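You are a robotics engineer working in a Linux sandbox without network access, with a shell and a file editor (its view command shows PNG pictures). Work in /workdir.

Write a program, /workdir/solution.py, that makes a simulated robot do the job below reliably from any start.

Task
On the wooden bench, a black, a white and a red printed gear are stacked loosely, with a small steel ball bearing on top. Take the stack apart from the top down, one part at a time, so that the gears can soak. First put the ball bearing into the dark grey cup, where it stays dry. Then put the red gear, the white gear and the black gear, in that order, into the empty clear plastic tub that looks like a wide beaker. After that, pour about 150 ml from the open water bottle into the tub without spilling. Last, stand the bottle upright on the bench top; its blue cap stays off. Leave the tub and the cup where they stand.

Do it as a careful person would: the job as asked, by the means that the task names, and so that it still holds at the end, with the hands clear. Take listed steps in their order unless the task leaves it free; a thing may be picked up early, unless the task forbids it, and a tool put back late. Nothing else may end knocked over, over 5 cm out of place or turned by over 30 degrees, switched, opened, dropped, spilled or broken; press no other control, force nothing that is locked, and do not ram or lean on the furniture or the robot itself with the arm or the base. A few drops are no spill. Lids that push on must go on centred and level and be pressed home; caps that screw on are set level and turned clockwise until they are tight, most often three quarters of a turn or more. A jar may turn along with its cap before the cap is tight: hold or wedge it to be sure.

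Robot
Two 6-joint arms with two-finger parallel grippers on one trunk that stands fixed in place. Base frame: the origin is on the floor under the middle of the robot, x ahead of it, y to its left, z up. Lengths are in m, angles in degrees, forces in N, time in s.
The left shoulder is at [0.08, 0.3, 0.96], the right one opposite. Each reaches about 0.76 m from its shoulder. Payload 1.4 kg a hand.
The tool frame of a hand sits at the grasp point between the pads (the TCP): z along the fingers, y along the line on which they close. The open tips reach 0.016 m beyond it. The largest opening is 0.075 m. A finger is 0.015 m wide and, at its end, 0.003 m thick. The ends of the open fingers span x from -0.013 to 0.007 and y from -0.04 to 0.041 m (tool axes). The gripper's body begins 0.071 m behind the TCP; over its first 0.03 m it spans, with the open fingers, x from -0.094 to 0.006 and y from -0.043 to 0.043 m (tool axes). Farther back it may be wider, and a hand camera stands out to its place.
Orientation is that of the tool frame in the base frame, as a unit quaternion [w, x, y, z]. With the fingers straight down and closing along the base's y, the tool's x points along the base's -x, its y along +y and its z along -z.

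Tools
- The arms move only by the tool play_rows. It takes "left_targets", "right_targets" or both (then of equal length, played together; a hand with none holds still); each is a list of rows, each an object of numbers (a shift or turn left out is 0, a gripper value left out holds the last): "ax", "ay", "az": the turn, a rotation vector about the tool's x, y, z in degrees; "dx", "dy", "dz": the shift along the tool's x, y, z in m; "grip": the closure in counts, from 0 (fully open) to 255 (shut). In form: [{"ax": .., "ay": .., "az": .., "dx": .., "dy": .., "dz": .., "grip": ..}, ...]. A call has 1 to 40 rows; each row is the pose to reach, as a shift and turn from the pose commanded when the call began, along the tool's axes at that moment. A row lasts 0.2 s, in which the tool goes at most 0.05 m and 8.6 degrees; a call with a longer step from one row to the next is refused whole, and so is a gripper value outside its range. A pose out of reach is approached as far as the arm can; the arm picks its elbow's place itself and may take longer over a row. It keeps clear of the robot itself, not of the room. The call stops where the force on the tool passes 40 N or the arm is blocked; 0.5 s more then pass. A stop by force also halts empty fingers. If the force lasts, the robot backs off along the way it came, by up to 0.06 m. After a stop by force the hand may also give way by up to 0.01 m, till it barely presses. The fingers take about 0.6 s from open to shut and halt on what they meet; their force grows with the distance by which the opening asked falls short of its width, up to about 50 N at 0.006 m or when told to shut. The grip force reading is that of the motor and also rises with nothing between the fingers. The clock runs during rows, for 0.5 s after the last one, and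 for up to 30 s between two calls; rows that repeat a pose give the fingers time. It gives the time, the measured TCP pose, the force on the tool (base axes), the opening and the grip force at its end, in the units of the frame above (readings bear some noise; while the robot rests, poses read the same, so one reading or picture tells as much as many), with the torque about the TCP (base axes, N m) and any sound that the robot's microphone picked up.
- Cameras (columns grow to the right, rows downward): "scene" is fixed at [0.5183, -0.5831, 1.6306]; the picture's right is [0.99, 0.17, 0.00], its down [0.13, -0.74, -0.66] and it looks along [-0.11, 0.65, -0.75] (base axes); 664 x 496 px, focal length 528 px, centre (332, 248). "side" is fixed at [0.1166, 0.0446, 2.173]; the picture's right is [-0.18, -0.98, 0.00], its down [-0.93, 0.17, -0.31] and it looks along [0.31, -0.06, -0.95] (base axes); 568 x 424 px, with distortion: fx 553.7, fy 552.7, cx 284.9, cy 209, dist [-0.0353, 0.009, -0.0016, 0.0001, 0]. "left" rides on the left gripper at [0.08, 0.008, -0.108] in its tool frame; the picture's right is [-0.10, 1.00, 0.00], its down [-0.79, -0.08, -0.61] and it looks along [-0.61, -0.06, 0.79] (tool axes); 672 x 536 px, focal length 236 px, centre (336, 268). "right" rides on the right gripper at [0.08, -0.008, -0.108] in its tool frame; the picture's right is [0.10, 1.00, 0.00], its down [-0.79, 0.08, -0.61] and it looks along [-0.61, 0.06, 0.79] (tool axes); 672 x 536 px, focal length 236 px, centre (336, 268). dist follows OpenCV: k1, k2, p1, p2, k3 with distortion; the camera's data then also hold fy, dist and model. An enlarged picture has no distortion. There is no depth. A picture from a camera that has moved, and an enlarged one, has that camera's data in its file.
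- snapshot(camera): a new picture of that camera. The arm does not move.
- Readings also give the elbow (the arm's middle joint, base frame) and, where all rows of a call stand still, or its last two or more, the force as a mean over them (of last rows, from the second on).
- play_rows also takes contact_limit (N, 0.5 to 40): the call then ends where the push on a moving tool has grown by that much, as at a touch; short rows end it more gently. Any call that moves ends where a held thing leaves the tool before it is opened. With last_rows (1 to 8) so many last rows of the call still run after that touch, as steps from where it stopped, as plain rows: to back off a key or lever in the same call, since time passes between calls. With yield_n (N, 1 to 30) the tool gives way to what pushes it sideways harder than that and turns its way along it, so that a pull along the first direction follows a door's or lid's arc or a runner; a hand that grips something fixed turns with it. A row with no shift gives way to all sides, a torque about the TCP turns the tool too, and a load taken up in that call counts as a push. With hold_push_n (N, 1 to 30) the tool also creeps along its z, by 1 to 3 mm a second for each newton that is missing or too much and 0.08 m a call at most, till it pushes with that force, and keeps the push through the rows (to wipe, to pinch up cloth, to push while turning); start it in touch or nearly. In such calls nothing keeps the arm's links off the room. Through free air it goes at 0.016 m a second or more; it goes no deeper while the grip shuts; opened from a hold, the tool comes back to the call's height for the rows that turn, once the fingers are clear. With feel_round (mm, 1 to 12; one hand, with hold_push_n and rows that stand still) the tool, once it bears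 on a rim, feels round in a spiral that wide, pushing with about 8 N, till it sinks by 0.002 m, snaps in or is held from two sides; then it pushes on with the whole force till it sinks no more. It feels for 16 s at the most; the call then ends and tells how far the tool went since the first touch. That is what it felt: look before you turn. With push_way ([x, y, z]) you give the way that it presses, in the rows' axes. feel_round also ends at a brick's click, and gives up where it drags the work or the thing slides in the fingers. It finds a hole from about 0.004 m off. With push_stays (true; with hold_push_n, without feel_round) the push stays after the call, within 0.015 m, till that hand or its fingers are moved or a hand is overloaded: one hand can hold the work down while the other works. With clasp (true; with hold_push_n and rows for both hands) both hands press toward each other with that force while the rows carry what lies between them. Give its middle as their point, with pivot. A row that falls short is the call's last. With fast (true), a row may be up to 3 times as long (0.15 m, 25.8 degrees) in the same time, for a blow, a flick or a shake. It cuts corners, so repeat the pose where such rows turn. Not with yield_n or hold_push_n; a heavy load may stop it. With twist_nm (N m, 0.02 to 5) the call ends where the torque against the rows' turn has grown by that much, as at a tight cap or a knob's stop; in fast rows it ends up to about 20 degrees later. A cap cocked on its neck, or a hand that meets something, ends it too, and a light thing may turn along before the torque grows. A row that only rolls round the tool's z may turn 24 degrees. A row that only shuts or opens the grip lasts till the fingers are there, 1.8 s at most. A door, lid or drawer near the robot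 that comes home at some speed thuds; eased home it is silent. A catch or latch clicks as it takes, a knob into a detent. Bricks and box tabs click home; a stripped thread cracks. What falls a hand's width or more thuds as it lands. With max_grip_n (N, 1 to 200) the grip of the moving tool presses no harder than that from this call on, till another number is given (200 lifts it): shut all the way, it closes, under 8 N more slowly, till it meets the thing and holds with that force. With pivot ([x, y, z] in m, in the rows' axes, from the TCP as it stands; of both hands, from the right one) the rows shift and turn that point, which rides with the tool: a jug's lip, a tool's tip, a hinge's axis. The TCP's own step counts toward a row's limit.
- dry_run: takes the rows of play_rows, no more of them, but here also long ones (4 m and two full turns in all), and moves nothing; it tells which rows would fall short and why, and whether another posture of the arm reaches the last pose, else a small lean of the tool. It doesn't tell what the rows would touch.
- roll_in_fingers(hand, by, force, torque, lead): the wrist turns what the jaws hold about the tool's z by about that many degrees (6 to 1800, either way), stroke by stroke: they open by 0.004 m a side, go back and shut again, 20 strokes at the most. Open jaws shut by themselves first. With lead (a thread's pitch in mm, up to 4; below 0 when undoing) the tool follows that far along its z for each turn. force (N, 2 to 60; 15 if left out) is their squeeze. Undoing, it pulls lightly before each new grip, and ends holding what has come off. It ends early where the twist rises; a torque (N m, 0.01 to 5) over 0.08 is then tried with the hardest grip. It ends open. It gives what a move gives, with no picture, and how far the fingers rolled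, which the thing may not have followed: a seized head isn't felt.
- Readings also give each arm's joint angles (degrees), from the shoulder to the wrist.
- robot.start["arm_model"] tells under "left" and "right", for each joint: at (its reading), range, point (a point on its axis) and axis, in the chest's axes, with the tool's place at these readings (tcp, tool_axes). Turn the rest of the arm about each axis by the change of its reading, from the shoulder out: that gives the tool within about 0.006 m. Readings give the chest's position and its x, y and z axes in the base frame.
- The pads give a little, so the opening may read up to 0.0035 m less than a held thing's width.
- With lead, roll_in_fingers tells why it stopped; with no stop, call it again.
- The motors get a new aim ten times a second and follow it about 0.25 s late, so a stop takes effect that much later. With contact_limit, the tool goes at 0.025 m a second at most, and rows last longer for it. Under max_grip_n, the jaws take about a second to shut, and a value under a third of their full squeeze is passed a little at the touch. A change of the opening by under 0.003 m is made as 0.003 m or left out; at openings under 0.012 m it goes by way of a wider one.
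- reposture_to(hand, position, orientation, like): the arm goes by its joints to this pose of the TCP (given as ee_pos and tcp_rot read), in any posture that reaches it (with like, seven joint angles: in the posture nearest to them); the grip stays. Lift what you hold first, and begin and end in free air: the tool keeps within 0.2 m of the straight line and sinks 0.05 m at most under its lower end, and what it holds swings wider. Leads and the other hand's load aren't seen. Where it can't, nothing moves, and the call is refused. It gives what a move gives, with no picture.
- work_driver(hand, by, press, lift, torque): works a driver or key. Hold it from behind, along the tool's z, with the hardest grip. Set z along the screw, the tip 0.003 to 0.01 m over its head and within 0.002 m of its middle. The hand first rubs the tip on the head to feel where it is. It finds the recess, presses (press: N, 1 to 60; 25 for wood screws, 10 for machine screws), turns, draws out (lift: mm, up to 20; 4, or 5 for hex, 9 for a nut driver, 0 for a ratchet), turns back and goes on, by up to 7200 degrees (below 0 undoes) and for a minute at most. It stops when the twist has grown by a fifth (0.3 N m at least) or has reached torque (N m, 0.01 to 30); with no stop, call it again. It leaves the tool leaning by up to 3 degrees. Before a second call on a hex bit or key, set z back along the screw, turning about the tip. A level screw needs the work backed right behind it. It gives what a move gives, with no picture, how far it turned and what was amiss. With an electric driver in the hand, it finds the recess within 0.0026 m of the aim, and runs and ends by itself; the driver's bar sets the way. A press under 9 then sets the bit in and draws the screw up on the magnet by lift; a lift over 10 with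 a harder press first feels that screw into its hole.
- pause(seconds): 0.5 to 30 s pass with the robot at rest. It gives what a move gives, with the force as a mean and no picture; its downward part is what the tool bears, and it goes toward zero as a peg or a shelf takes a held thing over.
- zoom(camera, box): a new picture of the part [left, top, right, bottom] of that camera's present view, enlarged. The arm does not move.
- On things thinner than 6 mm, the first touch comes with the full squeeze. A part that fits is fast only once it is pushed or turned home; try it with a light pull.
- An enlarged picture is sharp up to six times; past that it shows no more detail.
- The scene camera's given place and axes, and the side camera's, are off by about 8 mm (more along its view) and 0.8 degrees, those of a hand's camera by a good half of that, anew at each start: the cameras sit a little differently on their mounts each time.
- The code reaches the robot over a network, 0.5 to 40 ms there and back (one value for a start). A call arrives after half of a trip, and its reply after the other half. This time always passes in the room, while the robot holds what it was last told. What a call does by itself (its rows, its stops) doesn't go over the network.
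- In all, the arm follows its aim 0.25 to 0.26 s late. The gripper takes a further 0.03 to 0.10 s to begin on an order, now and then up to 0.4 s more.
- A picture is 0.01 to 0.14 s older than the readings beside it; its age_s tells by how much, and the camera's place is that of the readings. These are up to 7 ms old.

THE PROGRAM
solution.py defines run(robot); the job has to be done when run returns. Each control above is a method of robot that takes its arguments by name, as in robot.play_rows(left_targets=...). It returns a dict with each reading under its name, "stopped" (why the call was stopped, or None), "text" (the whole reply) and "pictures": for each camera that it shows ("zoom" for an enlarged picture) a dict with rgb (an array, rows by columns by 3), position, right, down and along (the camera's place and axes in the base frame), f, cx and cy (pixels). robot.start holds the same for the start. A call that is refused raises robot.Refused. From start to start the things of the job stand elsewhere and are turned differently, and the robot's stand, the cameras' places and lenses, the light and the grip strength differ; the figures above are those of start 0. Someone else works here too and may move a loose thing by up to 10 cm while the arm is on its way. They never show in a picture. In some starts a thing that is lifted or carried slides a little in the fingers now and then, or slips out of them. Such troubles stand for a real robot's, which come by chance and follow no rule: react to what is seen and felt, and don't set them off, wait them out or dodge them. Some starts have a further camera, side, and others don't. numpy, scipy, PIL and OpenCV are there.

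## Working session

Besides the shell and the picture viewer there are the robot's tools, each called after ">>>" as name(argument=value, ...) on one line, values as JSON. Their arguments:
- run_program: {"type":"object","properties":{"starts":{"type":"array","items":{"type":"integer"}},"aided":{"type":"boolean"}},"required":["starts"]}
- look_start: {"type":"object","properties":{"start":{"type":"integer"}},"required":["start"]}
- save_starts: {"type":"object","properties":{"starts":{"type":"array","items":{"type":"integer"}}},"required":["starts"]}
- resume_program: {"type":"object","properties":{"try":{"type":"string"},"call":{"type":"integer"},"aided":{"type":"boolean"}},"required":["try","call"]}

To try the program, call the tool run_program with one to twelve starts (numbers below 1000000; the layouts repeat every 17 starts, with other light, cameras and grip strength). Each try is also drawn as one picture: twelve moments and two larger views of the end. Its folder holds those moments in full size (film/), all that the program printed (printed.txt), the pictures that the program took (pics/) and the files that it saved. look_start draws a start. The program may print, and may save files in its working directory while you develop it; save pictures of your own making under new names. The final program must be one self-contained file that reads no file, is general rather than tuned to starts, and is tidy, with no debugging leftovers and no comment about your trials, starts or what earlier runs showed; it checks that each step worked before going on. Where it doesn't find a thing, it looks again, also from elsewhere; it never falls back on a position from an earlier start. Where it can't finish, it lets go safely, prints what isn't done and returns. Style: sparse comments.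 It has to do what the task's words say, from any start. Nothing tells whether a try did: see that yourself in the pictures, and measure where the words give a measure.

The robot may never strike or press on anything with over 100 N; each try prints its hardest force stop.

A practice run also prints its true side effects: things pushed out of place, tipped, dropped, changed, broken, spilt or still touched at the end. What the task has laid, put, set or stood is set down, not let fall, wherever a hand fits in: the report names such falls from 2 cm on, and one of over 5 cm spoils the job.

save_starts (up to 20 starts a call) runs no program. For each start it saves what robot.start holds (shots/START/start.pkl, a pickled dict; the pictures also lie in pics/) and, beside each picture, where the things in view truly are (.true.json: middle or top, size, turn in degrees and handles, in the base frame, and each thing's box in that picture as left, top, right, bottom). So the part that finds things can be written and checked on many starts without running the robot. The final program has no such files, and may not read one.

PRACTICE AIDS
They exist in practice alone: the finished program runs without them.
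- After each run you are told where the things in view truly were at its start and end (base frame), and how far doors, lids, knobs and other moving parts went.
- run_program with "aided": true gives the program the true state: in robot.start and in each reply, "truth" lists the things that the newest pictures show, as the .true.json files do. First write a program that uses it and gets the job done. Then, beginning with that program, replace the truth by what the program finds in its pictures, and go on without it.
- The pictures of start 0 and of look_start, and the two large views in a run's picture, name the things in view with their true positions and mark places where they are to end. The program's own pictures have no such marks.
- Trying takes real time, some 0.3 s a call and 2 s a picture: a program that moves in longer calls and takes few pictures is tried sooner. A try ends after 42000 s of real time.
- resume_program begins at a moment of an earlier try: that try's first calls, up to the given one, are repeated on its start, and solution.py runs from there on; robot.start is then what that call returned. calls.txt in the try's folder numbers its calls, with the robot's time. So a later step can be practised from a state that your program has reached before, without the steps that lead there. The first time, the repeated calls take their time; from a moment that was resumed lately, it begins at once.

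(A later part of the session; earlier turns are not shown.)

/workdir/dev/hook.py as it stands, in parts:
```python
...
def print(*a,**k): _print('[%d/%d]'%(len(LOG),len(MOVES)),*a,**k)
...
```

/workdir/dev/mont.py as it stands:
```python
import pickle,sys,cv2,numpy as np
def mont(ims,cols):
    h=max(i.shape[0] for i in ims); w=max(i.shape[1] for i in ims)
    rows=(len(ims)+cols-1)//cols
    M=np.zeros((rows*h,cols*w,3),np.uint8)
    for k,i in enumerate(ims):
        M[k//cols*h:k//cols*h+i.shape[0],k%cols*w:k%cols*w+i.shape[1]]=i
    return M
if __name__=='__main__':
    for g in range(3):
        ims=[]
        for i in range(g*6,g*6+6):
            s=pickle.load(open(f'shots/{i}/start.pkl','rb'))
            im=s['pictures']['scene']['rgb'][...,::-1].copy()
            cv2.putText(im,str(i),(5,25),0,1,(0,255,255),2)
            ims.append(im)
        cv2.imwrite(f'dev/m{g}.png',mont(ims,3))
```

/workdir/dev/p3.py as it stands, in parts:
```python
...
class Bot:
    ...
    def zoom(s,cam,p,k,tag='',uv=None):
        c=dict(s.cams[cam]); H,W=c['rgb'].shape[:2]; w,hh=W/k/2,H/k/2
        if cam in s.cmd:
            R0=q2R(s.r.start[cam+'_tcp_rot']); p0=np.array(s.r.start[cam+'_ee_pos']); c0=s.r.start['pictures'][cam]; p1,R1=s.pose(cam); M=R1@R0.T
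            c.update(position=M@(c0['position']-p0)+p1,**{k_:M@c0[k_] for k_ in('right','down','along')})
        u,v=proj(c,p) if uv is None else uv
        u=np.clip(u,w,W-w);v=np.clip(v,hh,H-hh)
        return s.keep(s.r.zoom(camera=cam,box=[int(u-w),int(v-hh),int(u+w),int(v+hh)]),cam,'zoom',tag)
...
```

>>> run_program(starts=[258,259,260,261,262,263,264,265,266,267])

```text
start 258: the program ran to its end; ended at 371 s after 259 calls; force stops 0; side effects: none; picture: runs/039_start258/film.png
truly, at the start (base frame, m): ball bearing middle [0.54, 0.07, 0.907], turned -90.0 degrees; grey bead cup middle [0.58, 0.168, 0.888], turned 17.0 degrees; red printed gear middle [0.54, 0.07, 0.894], turned -90.0 degrees; clear soak tub middle [0.472, -0.036, 0.888], turned 179.0 degrees; white printed gear middle [0.54, 0.07, 0.874], turned -90.0 degrees; black printed gear middle [0.54, 0.07, 0.857], turned -90.0 degrees; distilled water bottle middle [0.534, -0.18, 0.944], turned -135.0 degrees; finishing bench top top [0.68, 0.21, 0.85], turned -90.0 degrees; lid middle [0.6, -0.28, 0.858], turned -90.0 degrees; support scrap middle [0.695, 0.223, 0.86], turned -97.0 degrees; grey printed cover plate middle [0.73, -0.295, 0.86], turned 0.0 degrees; sponge middle [0.73, 0.34, 0.866]; yellow scrap tray middle [0.725, 0.215, 0.87], turned 0.0 degrees; support scrap middle [0.725, 0.215, 0.86], turned -88.0 degrees; pliers middle [0.718, -0.452, 0.858], turned -82.0 degrees; sanding block middle [0.74, -0.19, 0.865], turned -5.0 degrees
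truly, at the end (base frame, m): ball bearing middle [0.578, 0.168, 0.857], turned -78.0 degrees; grey bead cup middle [0.58, 0.168, 0.888], turned 18.0 degrees; red printed gear middle [0.476, -0.063, 0.876], turned -179.0 degrees; clear soak tub middle [0.476, -0.038, 0.888], turned 178.0 degrees; white printed gear middle [0.488, -0.034, 0.879], turned -111.0 degrees; black printed gear middle [0.47, -0.022, 0.888], turned -117.0 degrees; distilled water bottle middle [0.536, -0.18, 0.944], turned -134.0 degrees; finishing bench top top [0.68, 0.21, 0.85], turned -90.0 degrees; lid middle [0.6, -0.28, 0.858], turned -90.0 degrees
truly, parts that move: dryer dial turns from -35 (shut) to 35 (open) degrees: -35 at the start, -35 to -35 on the way, -35 at the end; brass insert of the white block slides from 0 (shut) to 6 (open) mm: 0 at the start, 0 to 0 on the way, 0 at the end; brass insert of the green block slides from 0 (shut) to 6 (open) mm: 0 at the start, 0 to 0 on the way, 0 at the end; brass insert of the grey block slides from 0 (shut) to 6 (open) mm: 0 at the start, 0 to 0 on the way, 0 at the end; insert press switch turns from -35 (shut) to 35 (open) degrees: -35 at the start, -35 to -35 on the way, -35 at the end
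Done, with about 131 ml poured.

start 259: the program ran to its end; ended at 414 s after 280 calls; force stops 0; side effects: none; picture: runs/039_start259/film.png
truly, at the start (base frame, m): ball bearing middle [0.59, 0.02, 0.907], turned -90.0 degrees; grey bead cup middle [0.555, 0.173, 0.888], turned 23.0 degrees; red printed gear middle [0.59, 0.02, 0.894], turned -90.0 degrees; clear soak tub middle [0.566, -0.102, 0.888], turned -158.0 degrees; white printed gear middle [0.59, 0.02, 0.874], turned -90.0 degrees; black printed gear middle [0.59, 0.02, 0.857], turned -90.0 degrees; distilled water bottle middle [0.575, -0.241, 0.944], turned -128.0 degrees; finishing bench top top [0.73, 0.16, 0.85], turned -90.0 degrees; lid middle [0.65, -0.33, 0.858], turned -90.0 degrees; support scrap middle [0.745, 0.173, 0.86], turned -97.0 degrees; tools drawer middle [0.673, 0.41, 0.652], slid to 0.0 (shut 0.0, open 0.38); sponge middle [0.78, 0.29, 0.866]; grey printed cover plate middle [0.78, -0.345, 0.86], turned 0.0 degrees; sanding block middle [0.79, -0.24, 0.865], turned -5.0 degrees; yellow scrap tray middle [0.775, 0.165, 0.87], turned 0.0 degrees; support scrap middle [0.775, 0.165, 0.86], turned -88.0 degrees
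truly, at the end (base frame, m): ball bearing middle [0.546, 0.174, 0.857], turned -76.0 degrees; grey bead cup middle [0.556, 0.174, 0.888], turned 28.0 degrees; red printed gear middle [0.58, -0.104, 0.864], turned -91.0 degrees; clear soak tub middle [0.563, -0.102, 0.888], turned -157.0 degrees; white printed gear middle [0.55, -0.096, 0.877], turned -56.0 degrees; black printed gear middle [0.552, -0.102, 0.896], turned -67.0 degrees; distilled water bottle middle [0.574, -0.239, 0.944], turned -129.0 degrees; finishing bench top top [0.73, 0.16, 0.85], turned -90.0 degrees; lid middle [0.65, -0.33, 0.858], turned -90.0 degrees
truly, parts that move: tools drawer slides from 0 (shut) to 380 (open) mm: 0 at the start, 0 to 0 on the way, 0 at the end; brass insert of the white block slides from 0 (shut) to 6 (open) mm: 0 at the start, 0 to 0 on the way, 0 at the end; brass insert of the green block slides from 0 (shut) to 6 (open) mm: 0 at the start, 0 to 0 on the way, 0 at the end; brass insert of the grey block slides from 0 (shut) to 6 (open) mm: 0 at the start, 0 to 0 on the way, 0 at the end; insert press switch turns from -35 (shut) to 35 (open) degrees: -35 at the start, -35 to -35 on the way, -35 at the end; dryer dial turns from -35 (shut) to 35 (open) degrees: -35 at the start, -35 to -35 on the way, -35 at the end
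the right arm was stopped: stopped in row 3 (right hand): the held thing left the tool; the commanded pose is now the measured one
Done, with about 154 ml poured.

start 260: the program ran to its end; ended at 371 s after 253 calls; force stops 0; side effects: none; picture: runs/039_start260/film.png
truly, at the start (base frame, m): ball bearing middle [0.49, -0.03, 0.907], turned -90.0 degrees; grey bead cup middle [0.46, 0.067, 0.888], turned -38.0 degrees; red printed gear middle [0.49, -0.03, 0.894], turned -90.0 degrees; clear soak tub middle [0.413, -0.16, 0.888], turned -159.0 degrees; white printed gear middle [0.49, -0.03, 0.874], turned -90.0 degrees; black printed gear middle [0.49, -0.03, 0.857], turned -90.0 degrees; distilled water bottle middle [0.57, -0.224, 0.944], turned 12.0 degrees; finishing bench top top [0.63, 0.11, 0.85], turned -90.0 degrees; lid middle [0.55, -0.38, 0.858], turned -90.0 degrees; sanding block middle [0.69, -0.29, 0.865], turned -5.0 degrees; sponge middle [0.68, 0.24, 0.866]; grey printed cover plate middle [0.68, -0.395, 0.86], turned 0.0 degrees; grey printed block middle [0.675, -0.18, 0.857], turned -90.0 degrees; tools drawer middle [0.573, 0.36, 0.652], slid to 0.0 (shut 0.0, open 0.38); support scrap middle [0.645, 0.123, 0.86], turned -97.0 degrees; kitchen scale tare button middle [0.664, 0.475, 0.869], slid to -0.0 (shut 0.0, open 0.002)
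truly, at the end (base frame, m): ball bearing middle [0.463, 0.066, 0.857], turned -88.0 degrees; grey bead cup middle [0.462, 0.065, 0.888], turned -37.0 degrees; red printed gear middle [0.435, -0.153, 0.877], turned -135.0 degrees; clear soak tub middle [0.416, -0.154, 0.888], turned -169.0 degrees; white printed gear middle [0.401, -0.149, 0.877], turned -99.0 degrees; black printed gear middle [0.403, -0.16, 0.897], turned 156.0 degrees; distilled water bottle middle [0.577, -0.226, 0.944], turned 17.0 degrees; finishing bench top top [0.63, 0.11, 0.85], turned -90.0 degrees; lid middle [0.55, -0.38, 0.858], turned -90.0 degrees; kitchen scale tare button middle [0.664, 0.475, 0.869], slid to -0.0 (shut 0.0, open 0.002); grey printed cover plate middle [0.68, -0.395, 0.86], turned 0.0 degrees; pliers middle [0.668, -0.552, 0.858], turned -82.0 degrees; sanding block middle [0.69, -0.29, 0.865], turned -5.0 degrees
truly, parts that move: tools drawer slides from 0 (shut) to 380 (open) mm: 0 at the start, 0 to 0 on the way, 0 at the end; kitchen scale tare button slides from 0 (shut) to 2 (open) mm: -0 at the start, -0 to -0 on the way, -0 at the end; brass insert of the white block slides from 0 (shut) to 6 (open) mm: 0 at the start, 0 to 0 on the way, 0 at the end; brass insert of the green block slides from 0 (shut) to 6 (open) mm: 0 at the start, 0 to 0 on the way, 0 at the end; brass insert of the grey block slides from 0 (shut) to 6 (open) mm: 0 at the start, 0 to 0 on the way, 0 at the end; insert press switch turns from -35 (shut) to 35 (open) degrees: -35 at the start, -35 to -35 on the way, -35 at the end
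Done, with about 146 ml poured.

start 261: the program ran to its end; ended at 400 s after 264 calls; force stops 0; side effects: none; picture: runs/039_start261/film.png
truly, at the start (base frame, m): ball bearing middle [0.54, 0.07, 0.907], turned -90.0 degrees; grey bead cup middle [0.475, 0.27, 0.888], turned -101.0 degrees; red printed gear middle [0.54, 0.07, 0.894], turned -90.0 degrees; clear soak tub middle [0.52, -0.068, 0.888], turned -7.0 degrees; white printed gear middle [0.54, 0.07, 0.874], turned -90.0 degrees; black printed gear middle [0.54, 0.07, 0.857], turned -90.0 degrees; distilled water bottle middle [0.655, -0.074, 0.944], turned -163.0 degrees; finishing bench top top [0.68, 0.21, 0.85], turned -90.0 degrees; lid middle [0.6, -0.28, 0.858], turned -90.0 degrees; grey printed cover plate middle [0.73, -0.295, 0.86], turned 0.0 degrees; pliers middle [0.718, -0.452, 0.858], turned -82.0 degrees; sanding block middle [0.74, -0.19, 0.865], turned -5.0 degrees; grey printed block middle [0.725, -0.08, 0.857], turned -90.0 degrees; support scrap middle [0.695, 0.223, 0.86], turned -97.0 degrees; dryer dial middle [0.794, -0.45, 0.887], turned to -35.0 degrees (shut -35.0, open 35.0); tools drawer middle [0.623, 0.46, 0.652], slid to 0.0 (shut 0.0, open 0.38)
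truly, at the end (base frame, m): ball bearing middle [0.474, 0.27, 0.857], turned -95.0 degrees; grey bead cup middle [0.471, 0.271, 0.888], turned -104.0 degrees; red printed gear middle [0.528, -0.064, 0.864], turned -110.0 degrees; clear soak tub middle [0.514, -0.055, 0.888], turned -7.0 degrees; white printed gear middle [0.505, -0.043, 0.877], turned -92.0 degrees; black printed gear middle [0.5, -0.056, 0.896], turned -129.0 degrees; distilled water bottle middle [0.652, -0.072, 0.944], turned -162.0 degrees; finishing bench top top [0.68, 0.21, 0.85], turned -90.0 degrees; lid middle [0.6, -0.28, 0.858], turned -90.0 degrees
truly, parts that move: dryer dial turns from -35 (shut) to 35 (open) degrees: -35 at the start, -35 to -35 on the way, -35 at the end; tools drawer slides from 0 (shut) to 380 (open) mm: 0 at the start, 0 to 0 on the way, 0 at the end; brass insert of the white block slides from 0 (shut) to 6 (open) mm: 0 at the start, 0 to 0 on the way, 0 at the end; brass insert of the green block slides from 0 (shut) to 6 (open) mm: 0 at the start, 0 to 0 on the way, 0 at the end; brass insert of the grey block slides from 0 (shut) to 6 (open) mm: 0 at the start, 0 to 0 on the way, 0 at the end; insert press switch turns from -35 (shut) to 35 (open) degrees: -35 at the start, -35 to -35 on the way, -35 at the end
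Done, with about 141 ml poured.

start 262: the program ran to its end; ended at 371 s after 242 calls; force stops 0; side effects: none; picture: runs/039_start262/film.png
truly, at the start (base frame, m): ball bearing middle [0.54, 0.07, 0.907], turned -90.0 degrees; grey bead cup middle [0.531, 0.166, 0.888], turned 168.0 degrees; red printed gear middle [0.54, 0.07, 0.894], turned -90.0 degrees; clear soak tub middle [0.484, -0.174, 0.888], turned 68.0 degrees; white printed gear middle [0.54, 0.07, 0.874], turned -90.0 degrees; black printed gear middle [0.54, 0.07, 0.857], turned -90.0 degrees; distilled water bottle middle [0.634, -0.096, 0.944], turned 115.0 degrees; finishing bench top top [0.68, 0.21, 0.85], turned -90.0 degrees; lid middle [0.6, -0.28, 0.858], turned -90.0 degrees; support scrap middle [0.695, 0.223, 0.86], turned -97.0 degrees; grey printed cover plate middle [0.73, -0.295, 0.86], turned 0.0 degrees; sponge middle [0.73, 0.34, 0.866]; yellow scrap tray middle [0.725, 0.215, 0.87], turned 0.0 degrees; support scrap middle [0.725, 0.215, 0.86], turned -88.0 degrees; pliers middle [0.718, -0.452, 0.858], turned -82.0 degrees; sanding block middle [0.74, -0.19, 0.865], turned -5.0 degrees
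truly, at the end (base frame, m): ball bearing middle [0.53, 0.167, 0.857], turned -88.0 degrees; grey bead cup middle [0.53, 0.168, 0.888], turned 168.0 degrees; red printed gear middle [0.497, -0.173, 0.864], turned -110.0 degrees; clear soak tub middle [0.483, -0.178, 0.888], turned 70.0 degrees; white printed gear middle [0.493, -0.176, 0.884], turned -117.0 degrees; black printed gear middle [0.491, -0.176, 0.901], turned -123.0 degrees; distilled water bottle middle [0.641, -0.094, 0.944], turned 114.0 degrees; finishing bench top top [0.68, 0.21, 0.85], turned -90.0 degrees; lid middle [0.6, -0.28, 0.858], turned -90.0 degrees
truly, parts that move: dryer dial turns from -35 (shut) to 35 (open) degrees: -35 at the start, -35 to -35 on the way, -35 at the end; brass insert of the white block slides from 0 (shut) to 6 (open) mm: 0 at the start, 0 to 0 on the way, 0 at the end; brass insert of the green block slides from 0 (shut) to 6 (open) mm: 0 at the start, 0 to 0 on the way, 0 at the end; brass insert of the grey block slides from 0 (shut) to 6 (open) mm: 0 at the start, 0 to 0 on the way, 0 at the end; insert press switch turns from -35 (shut) to 35 (open) degrees: -35 at the start, -35 to -35 on the way, -35 at the end
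Done, with about 152 ml poured.

start 263: the program ran to its end; ended at 373 s after 246 calls; force stops 0; side effects: none; picture: runs/039_start263/film.png
truly, at the start (base frame, m): ball bearing middle [0.54, -0.03, 0.907], turned -90.0 degrees; grey bead cup middle [0.595, 0.106, 0.888], turned 78.0 degrees; red printed gear middle [0.54, -0.03, 0.894], turned -90.0 degrees; clear soak tub middle [0.509, -0.17, 0.888], turned 165.0 degrees; white printed gear middle [0.54, -0.03, 0.874], turned -90.0 degrees; black printed gear middle [0.54, -0.03, 0.857], turned -90.0 degrees; distilled water bottle middle [0.498, -0.311, 0.944], turned -46.0 degrees; finishing bench top top [0.68, 0.11, 0.85], turned -90.0 degrees; lid middle [0.6, -0.38, 0.858], turned -90.0 degrees; tools drawer middle [0.623, 0.36, 0.652], slid to 0.0 (shut 0.0, open 0.38); sponge middle [0.73, 0.24, 0.866]; support scrap middle [0.695, 0.123, 0.86], turned -97.0 degrees; kitchen scale tare button middle [0.714, 0.475, 0.869], slid to -0.0 (shut 0.0, open 0.002); yellow scrap tray middle [0.725, 0.115, 0.87], turned 0.0 degrees; support scrap middle [0.725, 0.115, 0.86], turned -88.0 degrees; support scrap middle [0.755, 0.107, 0.86], turned -79.0 degrees
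truly, at the end (base frame, m): ball bearing middle [0.597, 0.096, 0.865], turned -45.0 degrees; grey bead cup middle [0.593, 0.106, 0.888], turned 79.0 degrees; red printed gear middle [0.528, -0.174, 0.864], turned -104.0 degrees; clear soak tub middle [0.51, -0.176, 0.888], turned 168.0 degrees; white printed gear middle [0.496, -0.178, 0.876], turned -93.0 degrees; black printed gear middle [0.497, -0.176, 0.896], turned -104.0 degrees; distilled water bottle middle [0.503, -0.31, 0.944], turned -47.0 degrees; finishing bench top top [0.68, 0.11, 0.85], turned -90.0 degrees; lid middle [0.6, -0.38, 0.858], turned -90.0 degrees
truly, parts that move: tools drawer slides from 0 (shut) to 380 (open) mm: 0 at the start, 0 to 0 on the way, 0 at the end; kitchen scale tare button slides from 0 (shut) to 2 (open) mm: -0 at the start, -0 to -0 on the way, -0 at the end; brass insert of the white block slides from 0 (shut) to 6 (open) mm: 0 at the start, 0 to 0 on the way, 0 at the end; brass insert of the green block slides from 0 (shut) to 6 (open) mm: 0 at the start, 0 to 0 on the way, 0 at the end; brass insert of the grey block slides from 0 (shut) to 6 (open) mm: 0 at the start, 0 to 0 on the way, 0 at the end; insert press switch turns from -35 (shut) to 35 (open) degrees: -35 at the start, -35 to -35 on the way, -35 at the end
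Done, with about 146 ml poured.

start 264: the program ran to its end; ended at 382 s after 260 calls; force stops 0; side effects: none; picture: runs/039_start264/film.png
truly, at the start (base frame, m): ball bearing middle [0.49, 0.02, 0.907], turned -90.0 degrees; grey bead cup middle [0.42, 0.231, 0.888], turned -157.0 degrees; red printed gear middle [0.49, 0.02, 0.894], turned -90.0 degrees; clear soak tub middle [0.526, -0.099, 0.888], turned 5.0 degrees; white printed gear middle [0.49, 0.02, 0.874], turned -90.0 degrees; black printed gear middle [0.49, 0.02, 0.857], turned -90.0 degrees; distilled water bottle middle [0.452, -0.261, 0.944], turned -19.0 degrees; finishing bench top top [0.63, 0.16, 0.85], turned -90.0 degrees; lid middle [0.55, -0.33, 0.858], turned -90.0 degrees; grey printed cover plate middle [0.68, -0.345, 0.86], turned 0.0 degrees; sanding block middle [0.69, -0.24, 0.865], turned -5.0 degrees; grey printed block middle [0.675, -0.13, 0.857], turned -90.0 degrees; pliers middle [0.668, -0.502, 0.858], turned -82.0 degrees; green printed block middle [0.665, -0.05, 0.857], turned -90.0 degrees; dryer dial middle [0.744, -0.5, 0.887], turned to -35.0 degrees (shut -35.0, open 35.0); filament dryer plug middle [0.847, -0.34, 0.925], turned -90.0 degrees
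truly, at the end (base frame, m): ball bearing middle [0.417, 0.234, 0.857], turned -72.0 degrees; grey bead cup middle [0.419, 0.233, 0.888], turned -157.0 degrees; red printed gear middle [0.538, -0.095, 0.864], turned -108.0 degrees; clear soak tub middle [0.531, -0.096, 0.888], turned 7.0 degrees; white printed gear middle [0.54, -0.092, 0.884], turned -95.0 degrees; black printed gear middle [0.538, -0.093, 0.901], turned -95.0 degrees; distilled water bottle middle [0.456, -0.259, 0.944], turned -19.0 degrees; finishing bench top top [0.63, 0.16, 0.85], turned -90.0 degrees; lid middle [0.55, -0.33, 0.858], turned -90.0 degrees; pliers middle [0.668, -0.502, 0.858], turned -82.0 degrees; kitchen scale tare button middle [0.664, 0.525, 0.869], slid to -0.0 (shut 0.0, open 0.002); grey printed cover plate middle [0.68, -0.345, 0.86], turned 0.0 degrees; sponge middle [0.68, 0.29, 0.866]; support scrap middle [0.645, 0.173, 0.86], turned -97.0 degrees
truly, parts that move: dryer dial turns from -35 (shut) to 35 (open) degrees: -35 at the start, -35 to -35 on the way, -35 at the end; kitchen scale tare button slides from 0 (shut) to 2 (open) mm: -0 at the start, -0 to -0 on the way, -0 at the end; brass insert of the white block slides from 0 (shut) to 6 (open) mm: 0 at the start, 0 to 0 on the way, 0 at the end; insert press switch turns from -35 (shut) to 35 (open) degrees: -35 at the start, -35 to -35 on the way, -35 at the end; brass insert of the grey block slides from 0 (shut) to 6 (open) mm: 0 at the start, 0 to 0 on the way, 0 at the end; brass insert of the green block slides from 0 (shut) to 6 (open) mm: 0 at the start, 0 to 0 on the way, 0 at the end
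Done, with about 146 ml poured.

start 265: the program ran to its end; ended at 391 s after 260 calls; force stops 0; side effects: none; picture: runs/039_start265/film.png
truly, at the start (base frame, m): ball bearing middle [0.54, 0.02, 0.907], turned -90.0 degrees; grey bead cup middle [0.461, 0.251, 0.888], turned 148.0 degrees; red printed gear middle [0.54, 0.02, 0.894], turned -90.0 degrees; clear soak tub middle [0.557, -0.101, 0.888], turned 45.0 degrees; white printed gear middle [0.54, 0.02, 0.874], turned -90.0 degrees; black printed gear middle [0.54, 0.02, 0.857], turned -90.0 degrees; distilled water bottle middle [0.49, -0.294, 0.944], turned -76.0 degrees; finishing bench top top [0.68, 0.16, 0.85], turned -90.0 degrees; lid middle [0.6, -0.33, 0.858], turned -90.0 degrees; tools drawer middle [0.623, 0.41, 0.652], slid to 0.0 (shut 0.0, open 0.38); support scrap middle [0.695, 0.173, 0.86], turned -97.0 degrees; sponge middle [0.73, 0.29, 0.866]; grey printed cover plate middle [0.73, -0.345, 0.86], turned 0.0 degrees; sanding block middle [0.74, -0.24, 0.865], turned -5.0 degrees; yellow scrap tray middle [0.725, 0.165, 0.87], turned 0.0 degrees; support scrap middle [0.725, 0.165, 0.86], turned -88.0 degrees
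truly, at the end (base frame, m): ball bearing middle [0.465, 0.251, 0.857], turned -67.0 degrees; grey bead cup middle [0.459, 0.252, 0.888], turned 149.0 degrees; red printed gear middle [0.582, -0.095, 0.875], turned -68.0 degrees; clear soak tub middle [0.559, -0.103, 0.888], turned 40.0 degrees; white printed gear middle [0.552, -0.114, 0.864], turned -50.0 degrees; black printed gear middle [0.548, -0.107, 0.893], turned -77.0 degrees; distilled water bottle middle [0.494, -0.292, 0.944], turned -76.0 degrees; finishing bench top top [0.68, 0.16, 0.85], turned -90.0 degrees; lid middle [0.6, -0.33, 0.858], turned -90.0 degrees
truly, parts that move: tools drawer slides from 0 (shut) to 380 (open) mm: 0 at the start, 0 to 0 on the way, 0 at the end; brass insert of the white block slides from 0 (shut) to 6 (open) mm: 0 at the start, 0 to 0 on the way, 0 at the end; brass insert of the green block slides from 0 (shut) to 6 (open) mm: 0 at the start, 0 to 0 on the way, 0 at the end; brass insert of the grey block slides from 0 (shut) to 6 (open) mm: 0 at the start, 0 to 0 on the way, 0 at the end; kitchen scale tare button slides from 0 (shut) to 2 (open) mm: -0 at the start, -0 to -0 on the way, -0 at the end; insert press switch turns from -35 (shut) to 35 (open) degrees: -35 at the start, -35 to -35 on the way, -35 at the end; dryer dial turns from -35 (shut) to 35 (open) degrees: -35 at the start, -35 to -35 on the way, -35 at the end
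Done, with about 155 ml poured.

start 266: the program ran to its end; ended at 418 s after 286 calls; force stops 0; side effects: gear white on the floor; gear white does not stay where it was left; picture: runs/039_start266/film.png
truly, at the start (base frame, m): ball bearing middle [0.49, 0.02, 0.907], turned -90.0 degrees; grey bead cup middle [0.443, 0.147, 0.888], turned 87.0 degrees; red printed gear middle [0.49, 0.02, 0.894], turned -90.0 degrees; clear soak tub middle [0.437, -0.21, 0.888], turned 78.0 degrees; white printed gear middle [0.49, 0.02, 0.874], turned -90.0 degrees; black printed gear middle [0.49, 0.02, 0.857], turned -90.0 degrees; distilled water bottle middle [0.521, -0.091, 0.944], turned -5.0 degrees; finishing bench top top [0.63, 0.16, 0.85], turned -90.0 degrees; lid middle [0.55, -0.33, 0.858], turned -90.0 degrees; support scrap middle [0.645, 0.173, 0.86], turned -97.0 degrees; sponge middle [0.68, 0.29, 0.866]; yellow scrap tray middle [0.675, 0.165, 0.87], turned 0.0 degrees; support scrap middle [0.675, 0.165, 0.86], turned -88.0 degrees; tools drawer middle [0.573, 0.41, 0.652], slid to 0.0 (shut 0.0, open 0.38); support scrap middle [0.705, 0.157, 0.86], turned -79.0 degrees; kitchen scale tare button middle [0.664, 0.525, 0.869], slid to -0.0 (shut 0.0, open 0.002)
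truly, at the end (base frame, m): ball bearing middle [0.444, 0.146, 0.857], turned -98.0 degrees; grey bead cup middle [0.443, 0.145, 0.888], turned 87.0 degrees; red printed gear middle [0.447, -0.225, 0.864], turned -143.0 degrees; clear soak tub middle [0.444, -0.21, 0.888], turned 77.0 degrees; white printed gear middle [0.367, -0.415, -11.102], turned -62.0 degrees; black printed gear middle [0.448, -0.2, 0.89], turned 175.0 degrees; distilled water bottle middle [0.529, -0.088, 0.944], turned -2.0 degrees; finishing bench top top [0.63, 0.16, 0.85], turned -90.0 degrees; lid middle [0.55, -0.33, 0.858], turned -90.0 degrees; pliers middle [0.668, -0.502, 0.858], turned -82.0 degrees; kitchen scale tare button middle [0.664, 0.525, 0.869], slid to -0.0 (shut 0.0, open 0.002); grey printed cover plate middle [0.68, -0.345, 0.86], turned 0.0 degrees; sponge middle [0.68, 0.29, 0.866]
truly, parts that move: tools drawer slides from 0 (shut) to 380 (open) mm: 0 at the start, 0 to 0 on the way, 0 at the end; kitchen scale tare button slides from 0 (shut) to 2 (open) mm: -0 at the start, -0 to -0 on the way, -0 at the end; brass insert of the grey block slides from 0 (shut) to 6 (open) mm: 0 at the start, 0 to 0 on the way, 0 at the end; brass insert of the green block slides from 0 (shut) to 6 (open) mm: 0 at the start, 0 to 0 on the way, 0 at the end; brass insert of the white block slides from 0 (shut) to 6 (open) mm: 0 at the start, 0 to 0 on the way, 0 at the end; dryer dial turns from -35 (shut) to 35 (open) degrees: -35 at the start, -35 to -35 on the way, -35 at the end
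the bearing isn't where it was expected
Done, with about 136 ml poured.

start 267: the program ran to its end; ended at 361 s after 244 calls; force stops 0; side effects: none; picture: runs/039_start267/film.png
truly, at the start (base frame, m): ball bearing middle [0.59, 0.07, 0.907], turned -90.0 degrees; grey bead cup middle [0.507, 0.167, 0.888], turned 96.0 degrees; red printed gear middle [0.59, 0.07, 0.894], turned -90.0 degrees; clear soak tub middle [0.499, -0.088, 0.888], turned 96.0 degrees; white printed gear middle [0.59, 0.07, 0.874], turned -90.0 degrees; black printed gear middle [0.59, 0.07, 0.857], turned -90.0 degrees; distilled water bottle middle [0.553, -0.288, 0.944], turned 23.0 degrees; finishing bench top top [0.73, 0.21, 0.85], turned -90.0 degrees; lid middle [0.65, -0.28, 0.858], turned -90.0 degrees; support scrap middle [0.745, 0.223, 0.86], turned -97.0 degrees; sponge middle [0.78, 0.34, 0.866]; yellow scrap tray middle [0.775, 0.215, 0.87], turned 0.0 degrees; support scrap middle [0.775, 0.215, 0.86], turned -88.0 degrees; tools drawer middle [0.673, 0.46, 0.652], slid to 0.0 (shut 0.0, open 0.38); support scrap middle [0.805, 0.207, 0.86], turned -79.0 degrees; white printed block middle [0.77, 0.08, 0.857], turned -90.0 degrees
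truly, at the end (base frame, m): ball bearing middle [0.506, 0.162, 0.857], turned -78.0 degrees; grey bead cup middle [0.508, 0.168, 0.888], turned 97.0 degrees; red printed gear middle [0.514, -0.101, 0.881], turned -130.0 degrees; clear soak tub middle [0.497, -0.082, 0.888], turned 97.0 degrees; white printed gear middle [0.488, -0.074, 0.864], turned -157.0 degrees; black printed gear middle [0.489, -0.072, 0.894], turned -121.0 degrees; distilled water bottle middle [0.558, -0.288, 0.944], turned 21.0 degrees; finishing bench top top [0.73, 0.21, 0.85], turned -90.0 degrees; lid middle [0.65, -0.28, 0.858], turned -90.0 degrees
truly, parts that move: tools drawer slides from 0 (shut) to 380 (open) mm: 0 at the start, 0 to 0 on the way, 0 at the end; brass insert of the white block slides from 0 (shut) to 6 (open) mm: 0 at the start, 0 to 0 on the way, 0 at the end; brass insert of the green block slides from 0 (shut) to 6 (open) mm: 0 at the start, 0 to 0 on the way, 0 at the end; brass insert of the grey block slides from 0 (shut) to 6 (open) mm: 0 at the start, 0 to 0 on the way, 0 at the end; insert press switch turns from -35 (shut) to 35 (open) degrees: -35 at the start, -35 to -35 on the way, -35 at the end; dryer dial turns from -35 (shut) to 35 (open) degrees: -35 at the start, -35 to -35 on the way, -35 at the end
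Done, with about 165 ml poured.
```

```bash
cd /workdir; ls runs/039_start266 runs/039_start266/film; ls runs/039_start266/pics | tr '\n' ' '; cut -c1-110 runs/039_start266/calls.txt | awk 'NR%1==0' | sed -n '60,290p' | cut -c1-60 | paste - - - | column -t -s$'\t' | head -90
```

```text
runs/039_start266:
calls.txt
film
film.png
pics
printed.txt
solution.py

runs/039_start266/film:
00_0s.png
01_24s.png
02_44s.png
03_69s.png
04_87s.png
05_117s.png
06_142s.png
07_188s.png
08_222s.png
09_290s.png
10_344s.png
11_418s.png
000_left.json 000_left.png 000_right.json 000_right.png 000_scene.json 000_scene.png 000_side.json 000_side.png 005_zoom.json 005_zoom.png 010_zoom.json 010_zoom.png 011_zoom.json 011_zoom.png 012_zoom.json 012_zoom.png 013_zoom.json 013_zoom.png 014_zoom.json 014_zoom.png 015_zoom.json 015_zoom.png 016_zoom.json 016_zoom.png 017_zoom.json 017_zoom.png 019_zoom.json 019_zoom.png 020_zoom.json 020_zoom.png 021_zoom.json 021_zoom.png 022_zoom.json 022_zoom.png 026_zoom.json 026_zoom.png 029_zoom.json 029_zoom.png 030_zoom.json 030_zoom.png 031_zoom.json 031_zoom.png 032_zoom.json 032_zoom.png 033_zoom.json 033_zoom.png 034_zoom.json 034_zoom.png 037_zoom.json 037_zoom.png 038_zoom.json 038_zoom.png 039_zoom.json 039_zoom.png 042_zoom.json 042_zoom.png 043_zoom.json 043_zoom.png 044_zoom.json 044_zoom.png 045_zoom.json 045_zoom.png 049_zoom.json 049_zoom.png 051_zoom.json 051_zoom.png 055_zoom.json 055_zoom.png 061_zoom.json 061_zoom.png 067_zoom.json 067_zoom.png 069_zoom.json 069_zoom.png 071_zoom.json 071_zoom.png 075_zoom.json 075_zoom.png 076_zoom.json 076_zoom.png 087_zoom.json 087_zoom.png 088_zoom.json 088_zoom.png 089_zoom.json 089_zoom.png 090_zoom.json 090_zoom.png 091_zoom.json 091_zoom.png 092_zoom.json 092_zoom.png 093_zoom.json 093_zoom.png 094_zoom.json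 094_zoom.png 098_zoom.json 098_zoom.png 100_zoom.json 100_zoom.png 104_zoom.json 104_zoom.png 106_zoom.json 106_zoom.png 115_zoom.json 115_zoom.png 120_zoom.json 120_zoom.png 121_zoom.json 121_zoom.png 137_zoom.json 137_zoom.png 139_zoom.json 139_zoom.png 140_zoom.json 140_zoom.png 141_zoom.json 141_zoom.png 142_zoom.json 142_zoom.png 146_zoom.json 146_zoom.png 148_zoom.json 148_zoom.png 153_zoom.json 153_zoom.png 157_zoom.json 157_zoom.png 165_zoom.json 165_zoom.png 168_zoom.json 168_zoom.png 169_zoom.json 169_zoom.png 170_zoom.json 170_zoom.png 178_zoom.json 178_zoom.png 180_zoom.json 180_zoom.png 181_zoom.json 181_zoom.png 182_zoom.json 182_zoom.png 183_zoom.json 183_zoom.png 184_zoom.json 184_zoom.png 185_zoom.json 185_zoom.png 186_zoom.json 186_zoom.png 190_zoom.json 190_zoom.png 192_zoom.json 192_zoom.png 196_zoom.json 196_zoom.png 201_zoom.json 201_zoom.png 215_zoom.json 215_zoom.png 218_zoom.json 218_zoom.png 219_zoom.json 219_zoom.png 220_zoom.json 220_zoom.png 231_zoom.json 231_zoom.png 233_zoom.json 233_zoom.png 234_zoom.json 234_zoom.png 235_zoom.json 235_zoom.png 238_zoom.json 238_zoom.png 241_zoom.json 241_zoom.png 243_zoom.json 243_zoom.png 245_zoom.json 245_zoom.png 251_zoom.json 251_zoom.png 256_zoom.json 256_zoom.png 257_zoom.json 257_zoom.png 259_zoom.json 259_zoom.png 261_zoom.json 261_zoom.png 263_zoom.json 263_zoom.png 266_zoom.json 266_zoom.png 267_zoom.json 267_zoom.png 270_zoom.json 270_zoom.png 272_zoom.json 272_zoom.png 274_zoom.json 274_zoom.png 276_zoom.json 276_zoom.png 278_zoom.json 278_zoom.png 280_zoom.json 280_zoom.png 282_zoom.json 282_zoom.png 284_zoom.json 284_zoom.png 286_zoom.json 286_zoom.png 288_zoom.json 288_zoom.png 290_zoom.json 290_zoom.png 292_zoom.json 292_zoom.png 294_zoom.json 294_zoom.png 296_zoom.json 296_zoom.png 298_zoom.json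 298_zoom.png 300_zoom.json 300_zoom.png 302_zoom.json 302_zoom.png 305_zoom.json 305_zoom.png 308_zoom.json 308_zoom.png 310_zoom.json 310_zoom.png 314_zoom.json 314_zoom.png 324_zoom.json 324_zoom.png bash: column: command not found
```

View /workdir/runs/039_start266/film.png

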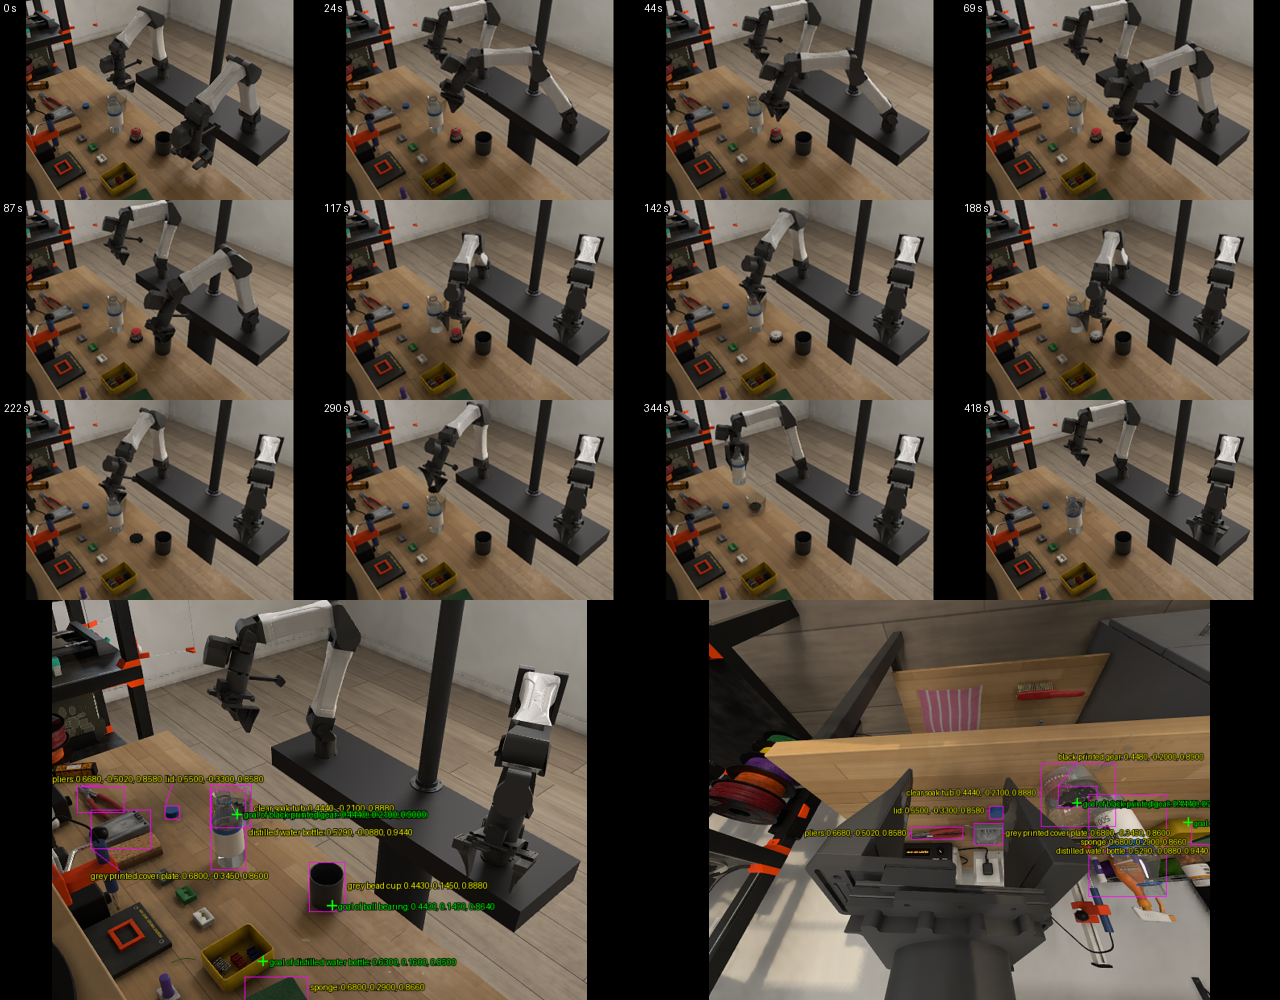

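```bash
cd /workdir/dev; cat m.py; P=../runs/039_start266/pics; python m.py a.png 5 0.48 $(for n in 157 165 168 169 170 178 180 181 182 183 184 185 186 190 192 196 201 215 218 219 220 231 233 234 235; do echo $P/${n}_zoom.png; done); sed -n '140,175p' ../runs/039_start266/calls.txt | cut -c1-150
```

```text
import sys,cv2,numpy as np,glob
sys.path.insert(0,'/workdir/dev')
from mont import mont
# usage: m.py out cols scale files...
out,cols,sc=sys.argv[1],int(sys.argv[2]),float(sys.argv[3])
ims=[]
for f in sys.argv[4:]:
    im=cv2.imread(f)
    if sc!=1: im=cv2.resize(im,None,fx=sc,fy=sc,interpolation=cv2.INTER_AREA)
    cv2.putText(im,f.split('/')[-1][:-4],(3,14),0,0.5,(0,255,255),1)
    ims.append(im)
cv2.imwrite(out,mont(ims,cols))
140 215.4 s play_rows
141 215.4 s zoom
142 215.6 s zoom
143 215.8 s zoom
144 219.2 s play_rows
145 222.2 s play_rows
146 223.5 s play_rows
147 224.9 s play_rows
148 225.8 s play_rows
149 228.0 s play_rows
150 228.0 s zoom
151 231.3 s play_rows
152 231.3 s zoom
153 231.8 s zoom
154 231.9 s zoom
155 232.0 s zoom
156 232.2 s zoom
157 232.3 s zoom
158 232.5 s zoom
159 233.7 s play_rows
160 242.3 s play_rows
161 242.4 s zoom
162 245.4 s play_rows
163 245.5 s zoom
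164 248.3 s play_rows
165 250.8 s play_rows
166 253.4 s play_rows
167 253.4 s zoom
168 256.3 s play_rows
169 258.8 s play_rows
170 261.4 s play_rows
171 261.4 s zoom
172 264.1 s play_rows
173 266.6 s play_rows
174 269.2 s play_rows
175 271.7 s play_rows
```

View /workdir/dev/a.png

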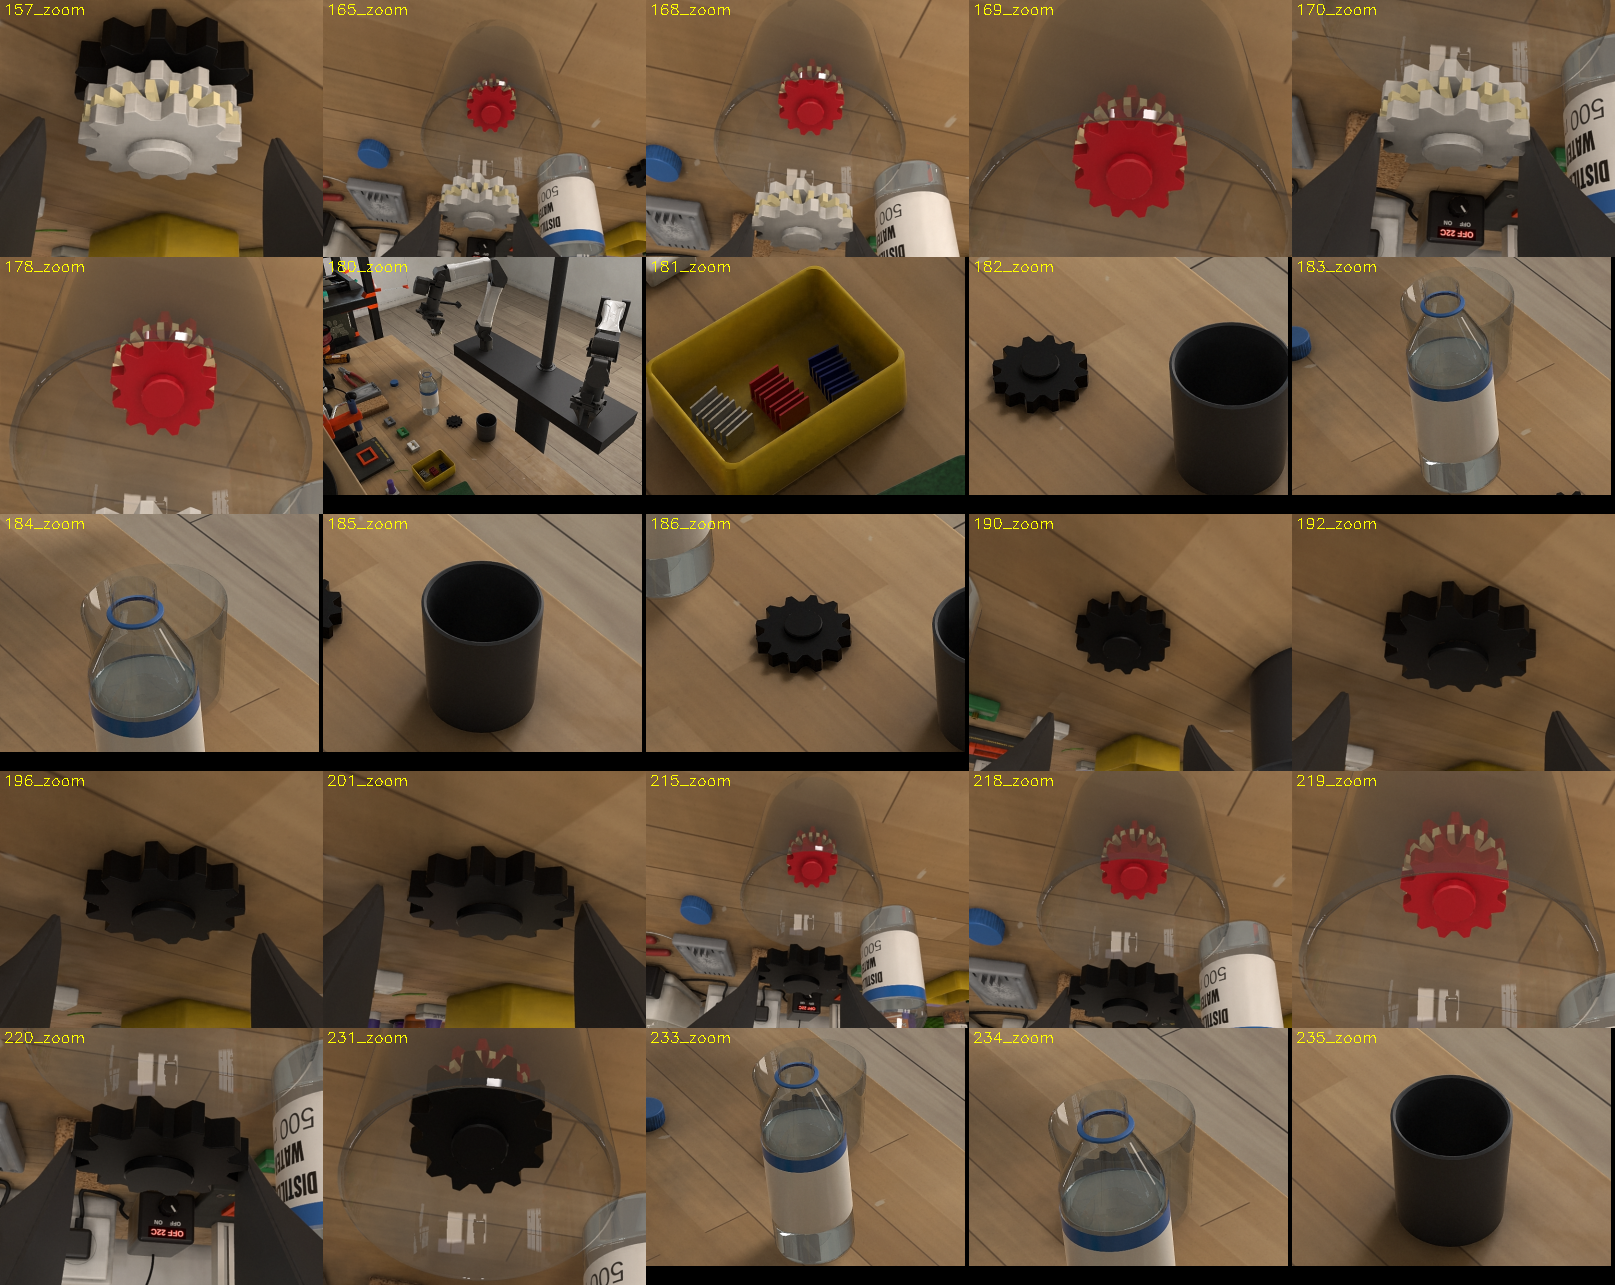

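```bash
cd /workdir; cat > solution.py <<'EOF'
import numpy as np
def run(robot):
    def say(tag, r):
        s = robot.snapshot(camera="right")
        t = {x['name']: x for x in s['truth']}
        out = []
        for n in ('white printed gear', 'red printed gear', 'clear soak tub'):
            x = t.get(n)
            if x:
                out.append((np.round(np.array(x['centre']) * 1000, 1).tolist(), x.get('yaw', x.get('turn')), x.get('tilt')))
        print(tag, r['right_gripper_width'], r['right_grasp_force'], r['right_ee_pos'], r['right_ft_force'], *out)
        robot.zoom(camera="right", box=[236, 190, 436, 350])
    def grip(w):
        return robot.play_rows(right_targets=[{"grip": int(round(255 * (1 - w / 0.075)))}])
    say('held', robot.start)
    r = grip(0.057); say('open', r)
    r = grip(r['right_gripper_width'] - 0.0032); say('less', r)
    print(r['text'])
    for k in range(3):
        r = robot.play_rows(right_targets=[{"dz": -0.004 * (i + 1)} for i in range(2)]); say('back', r)
EOF
```

```text
(no output)
```

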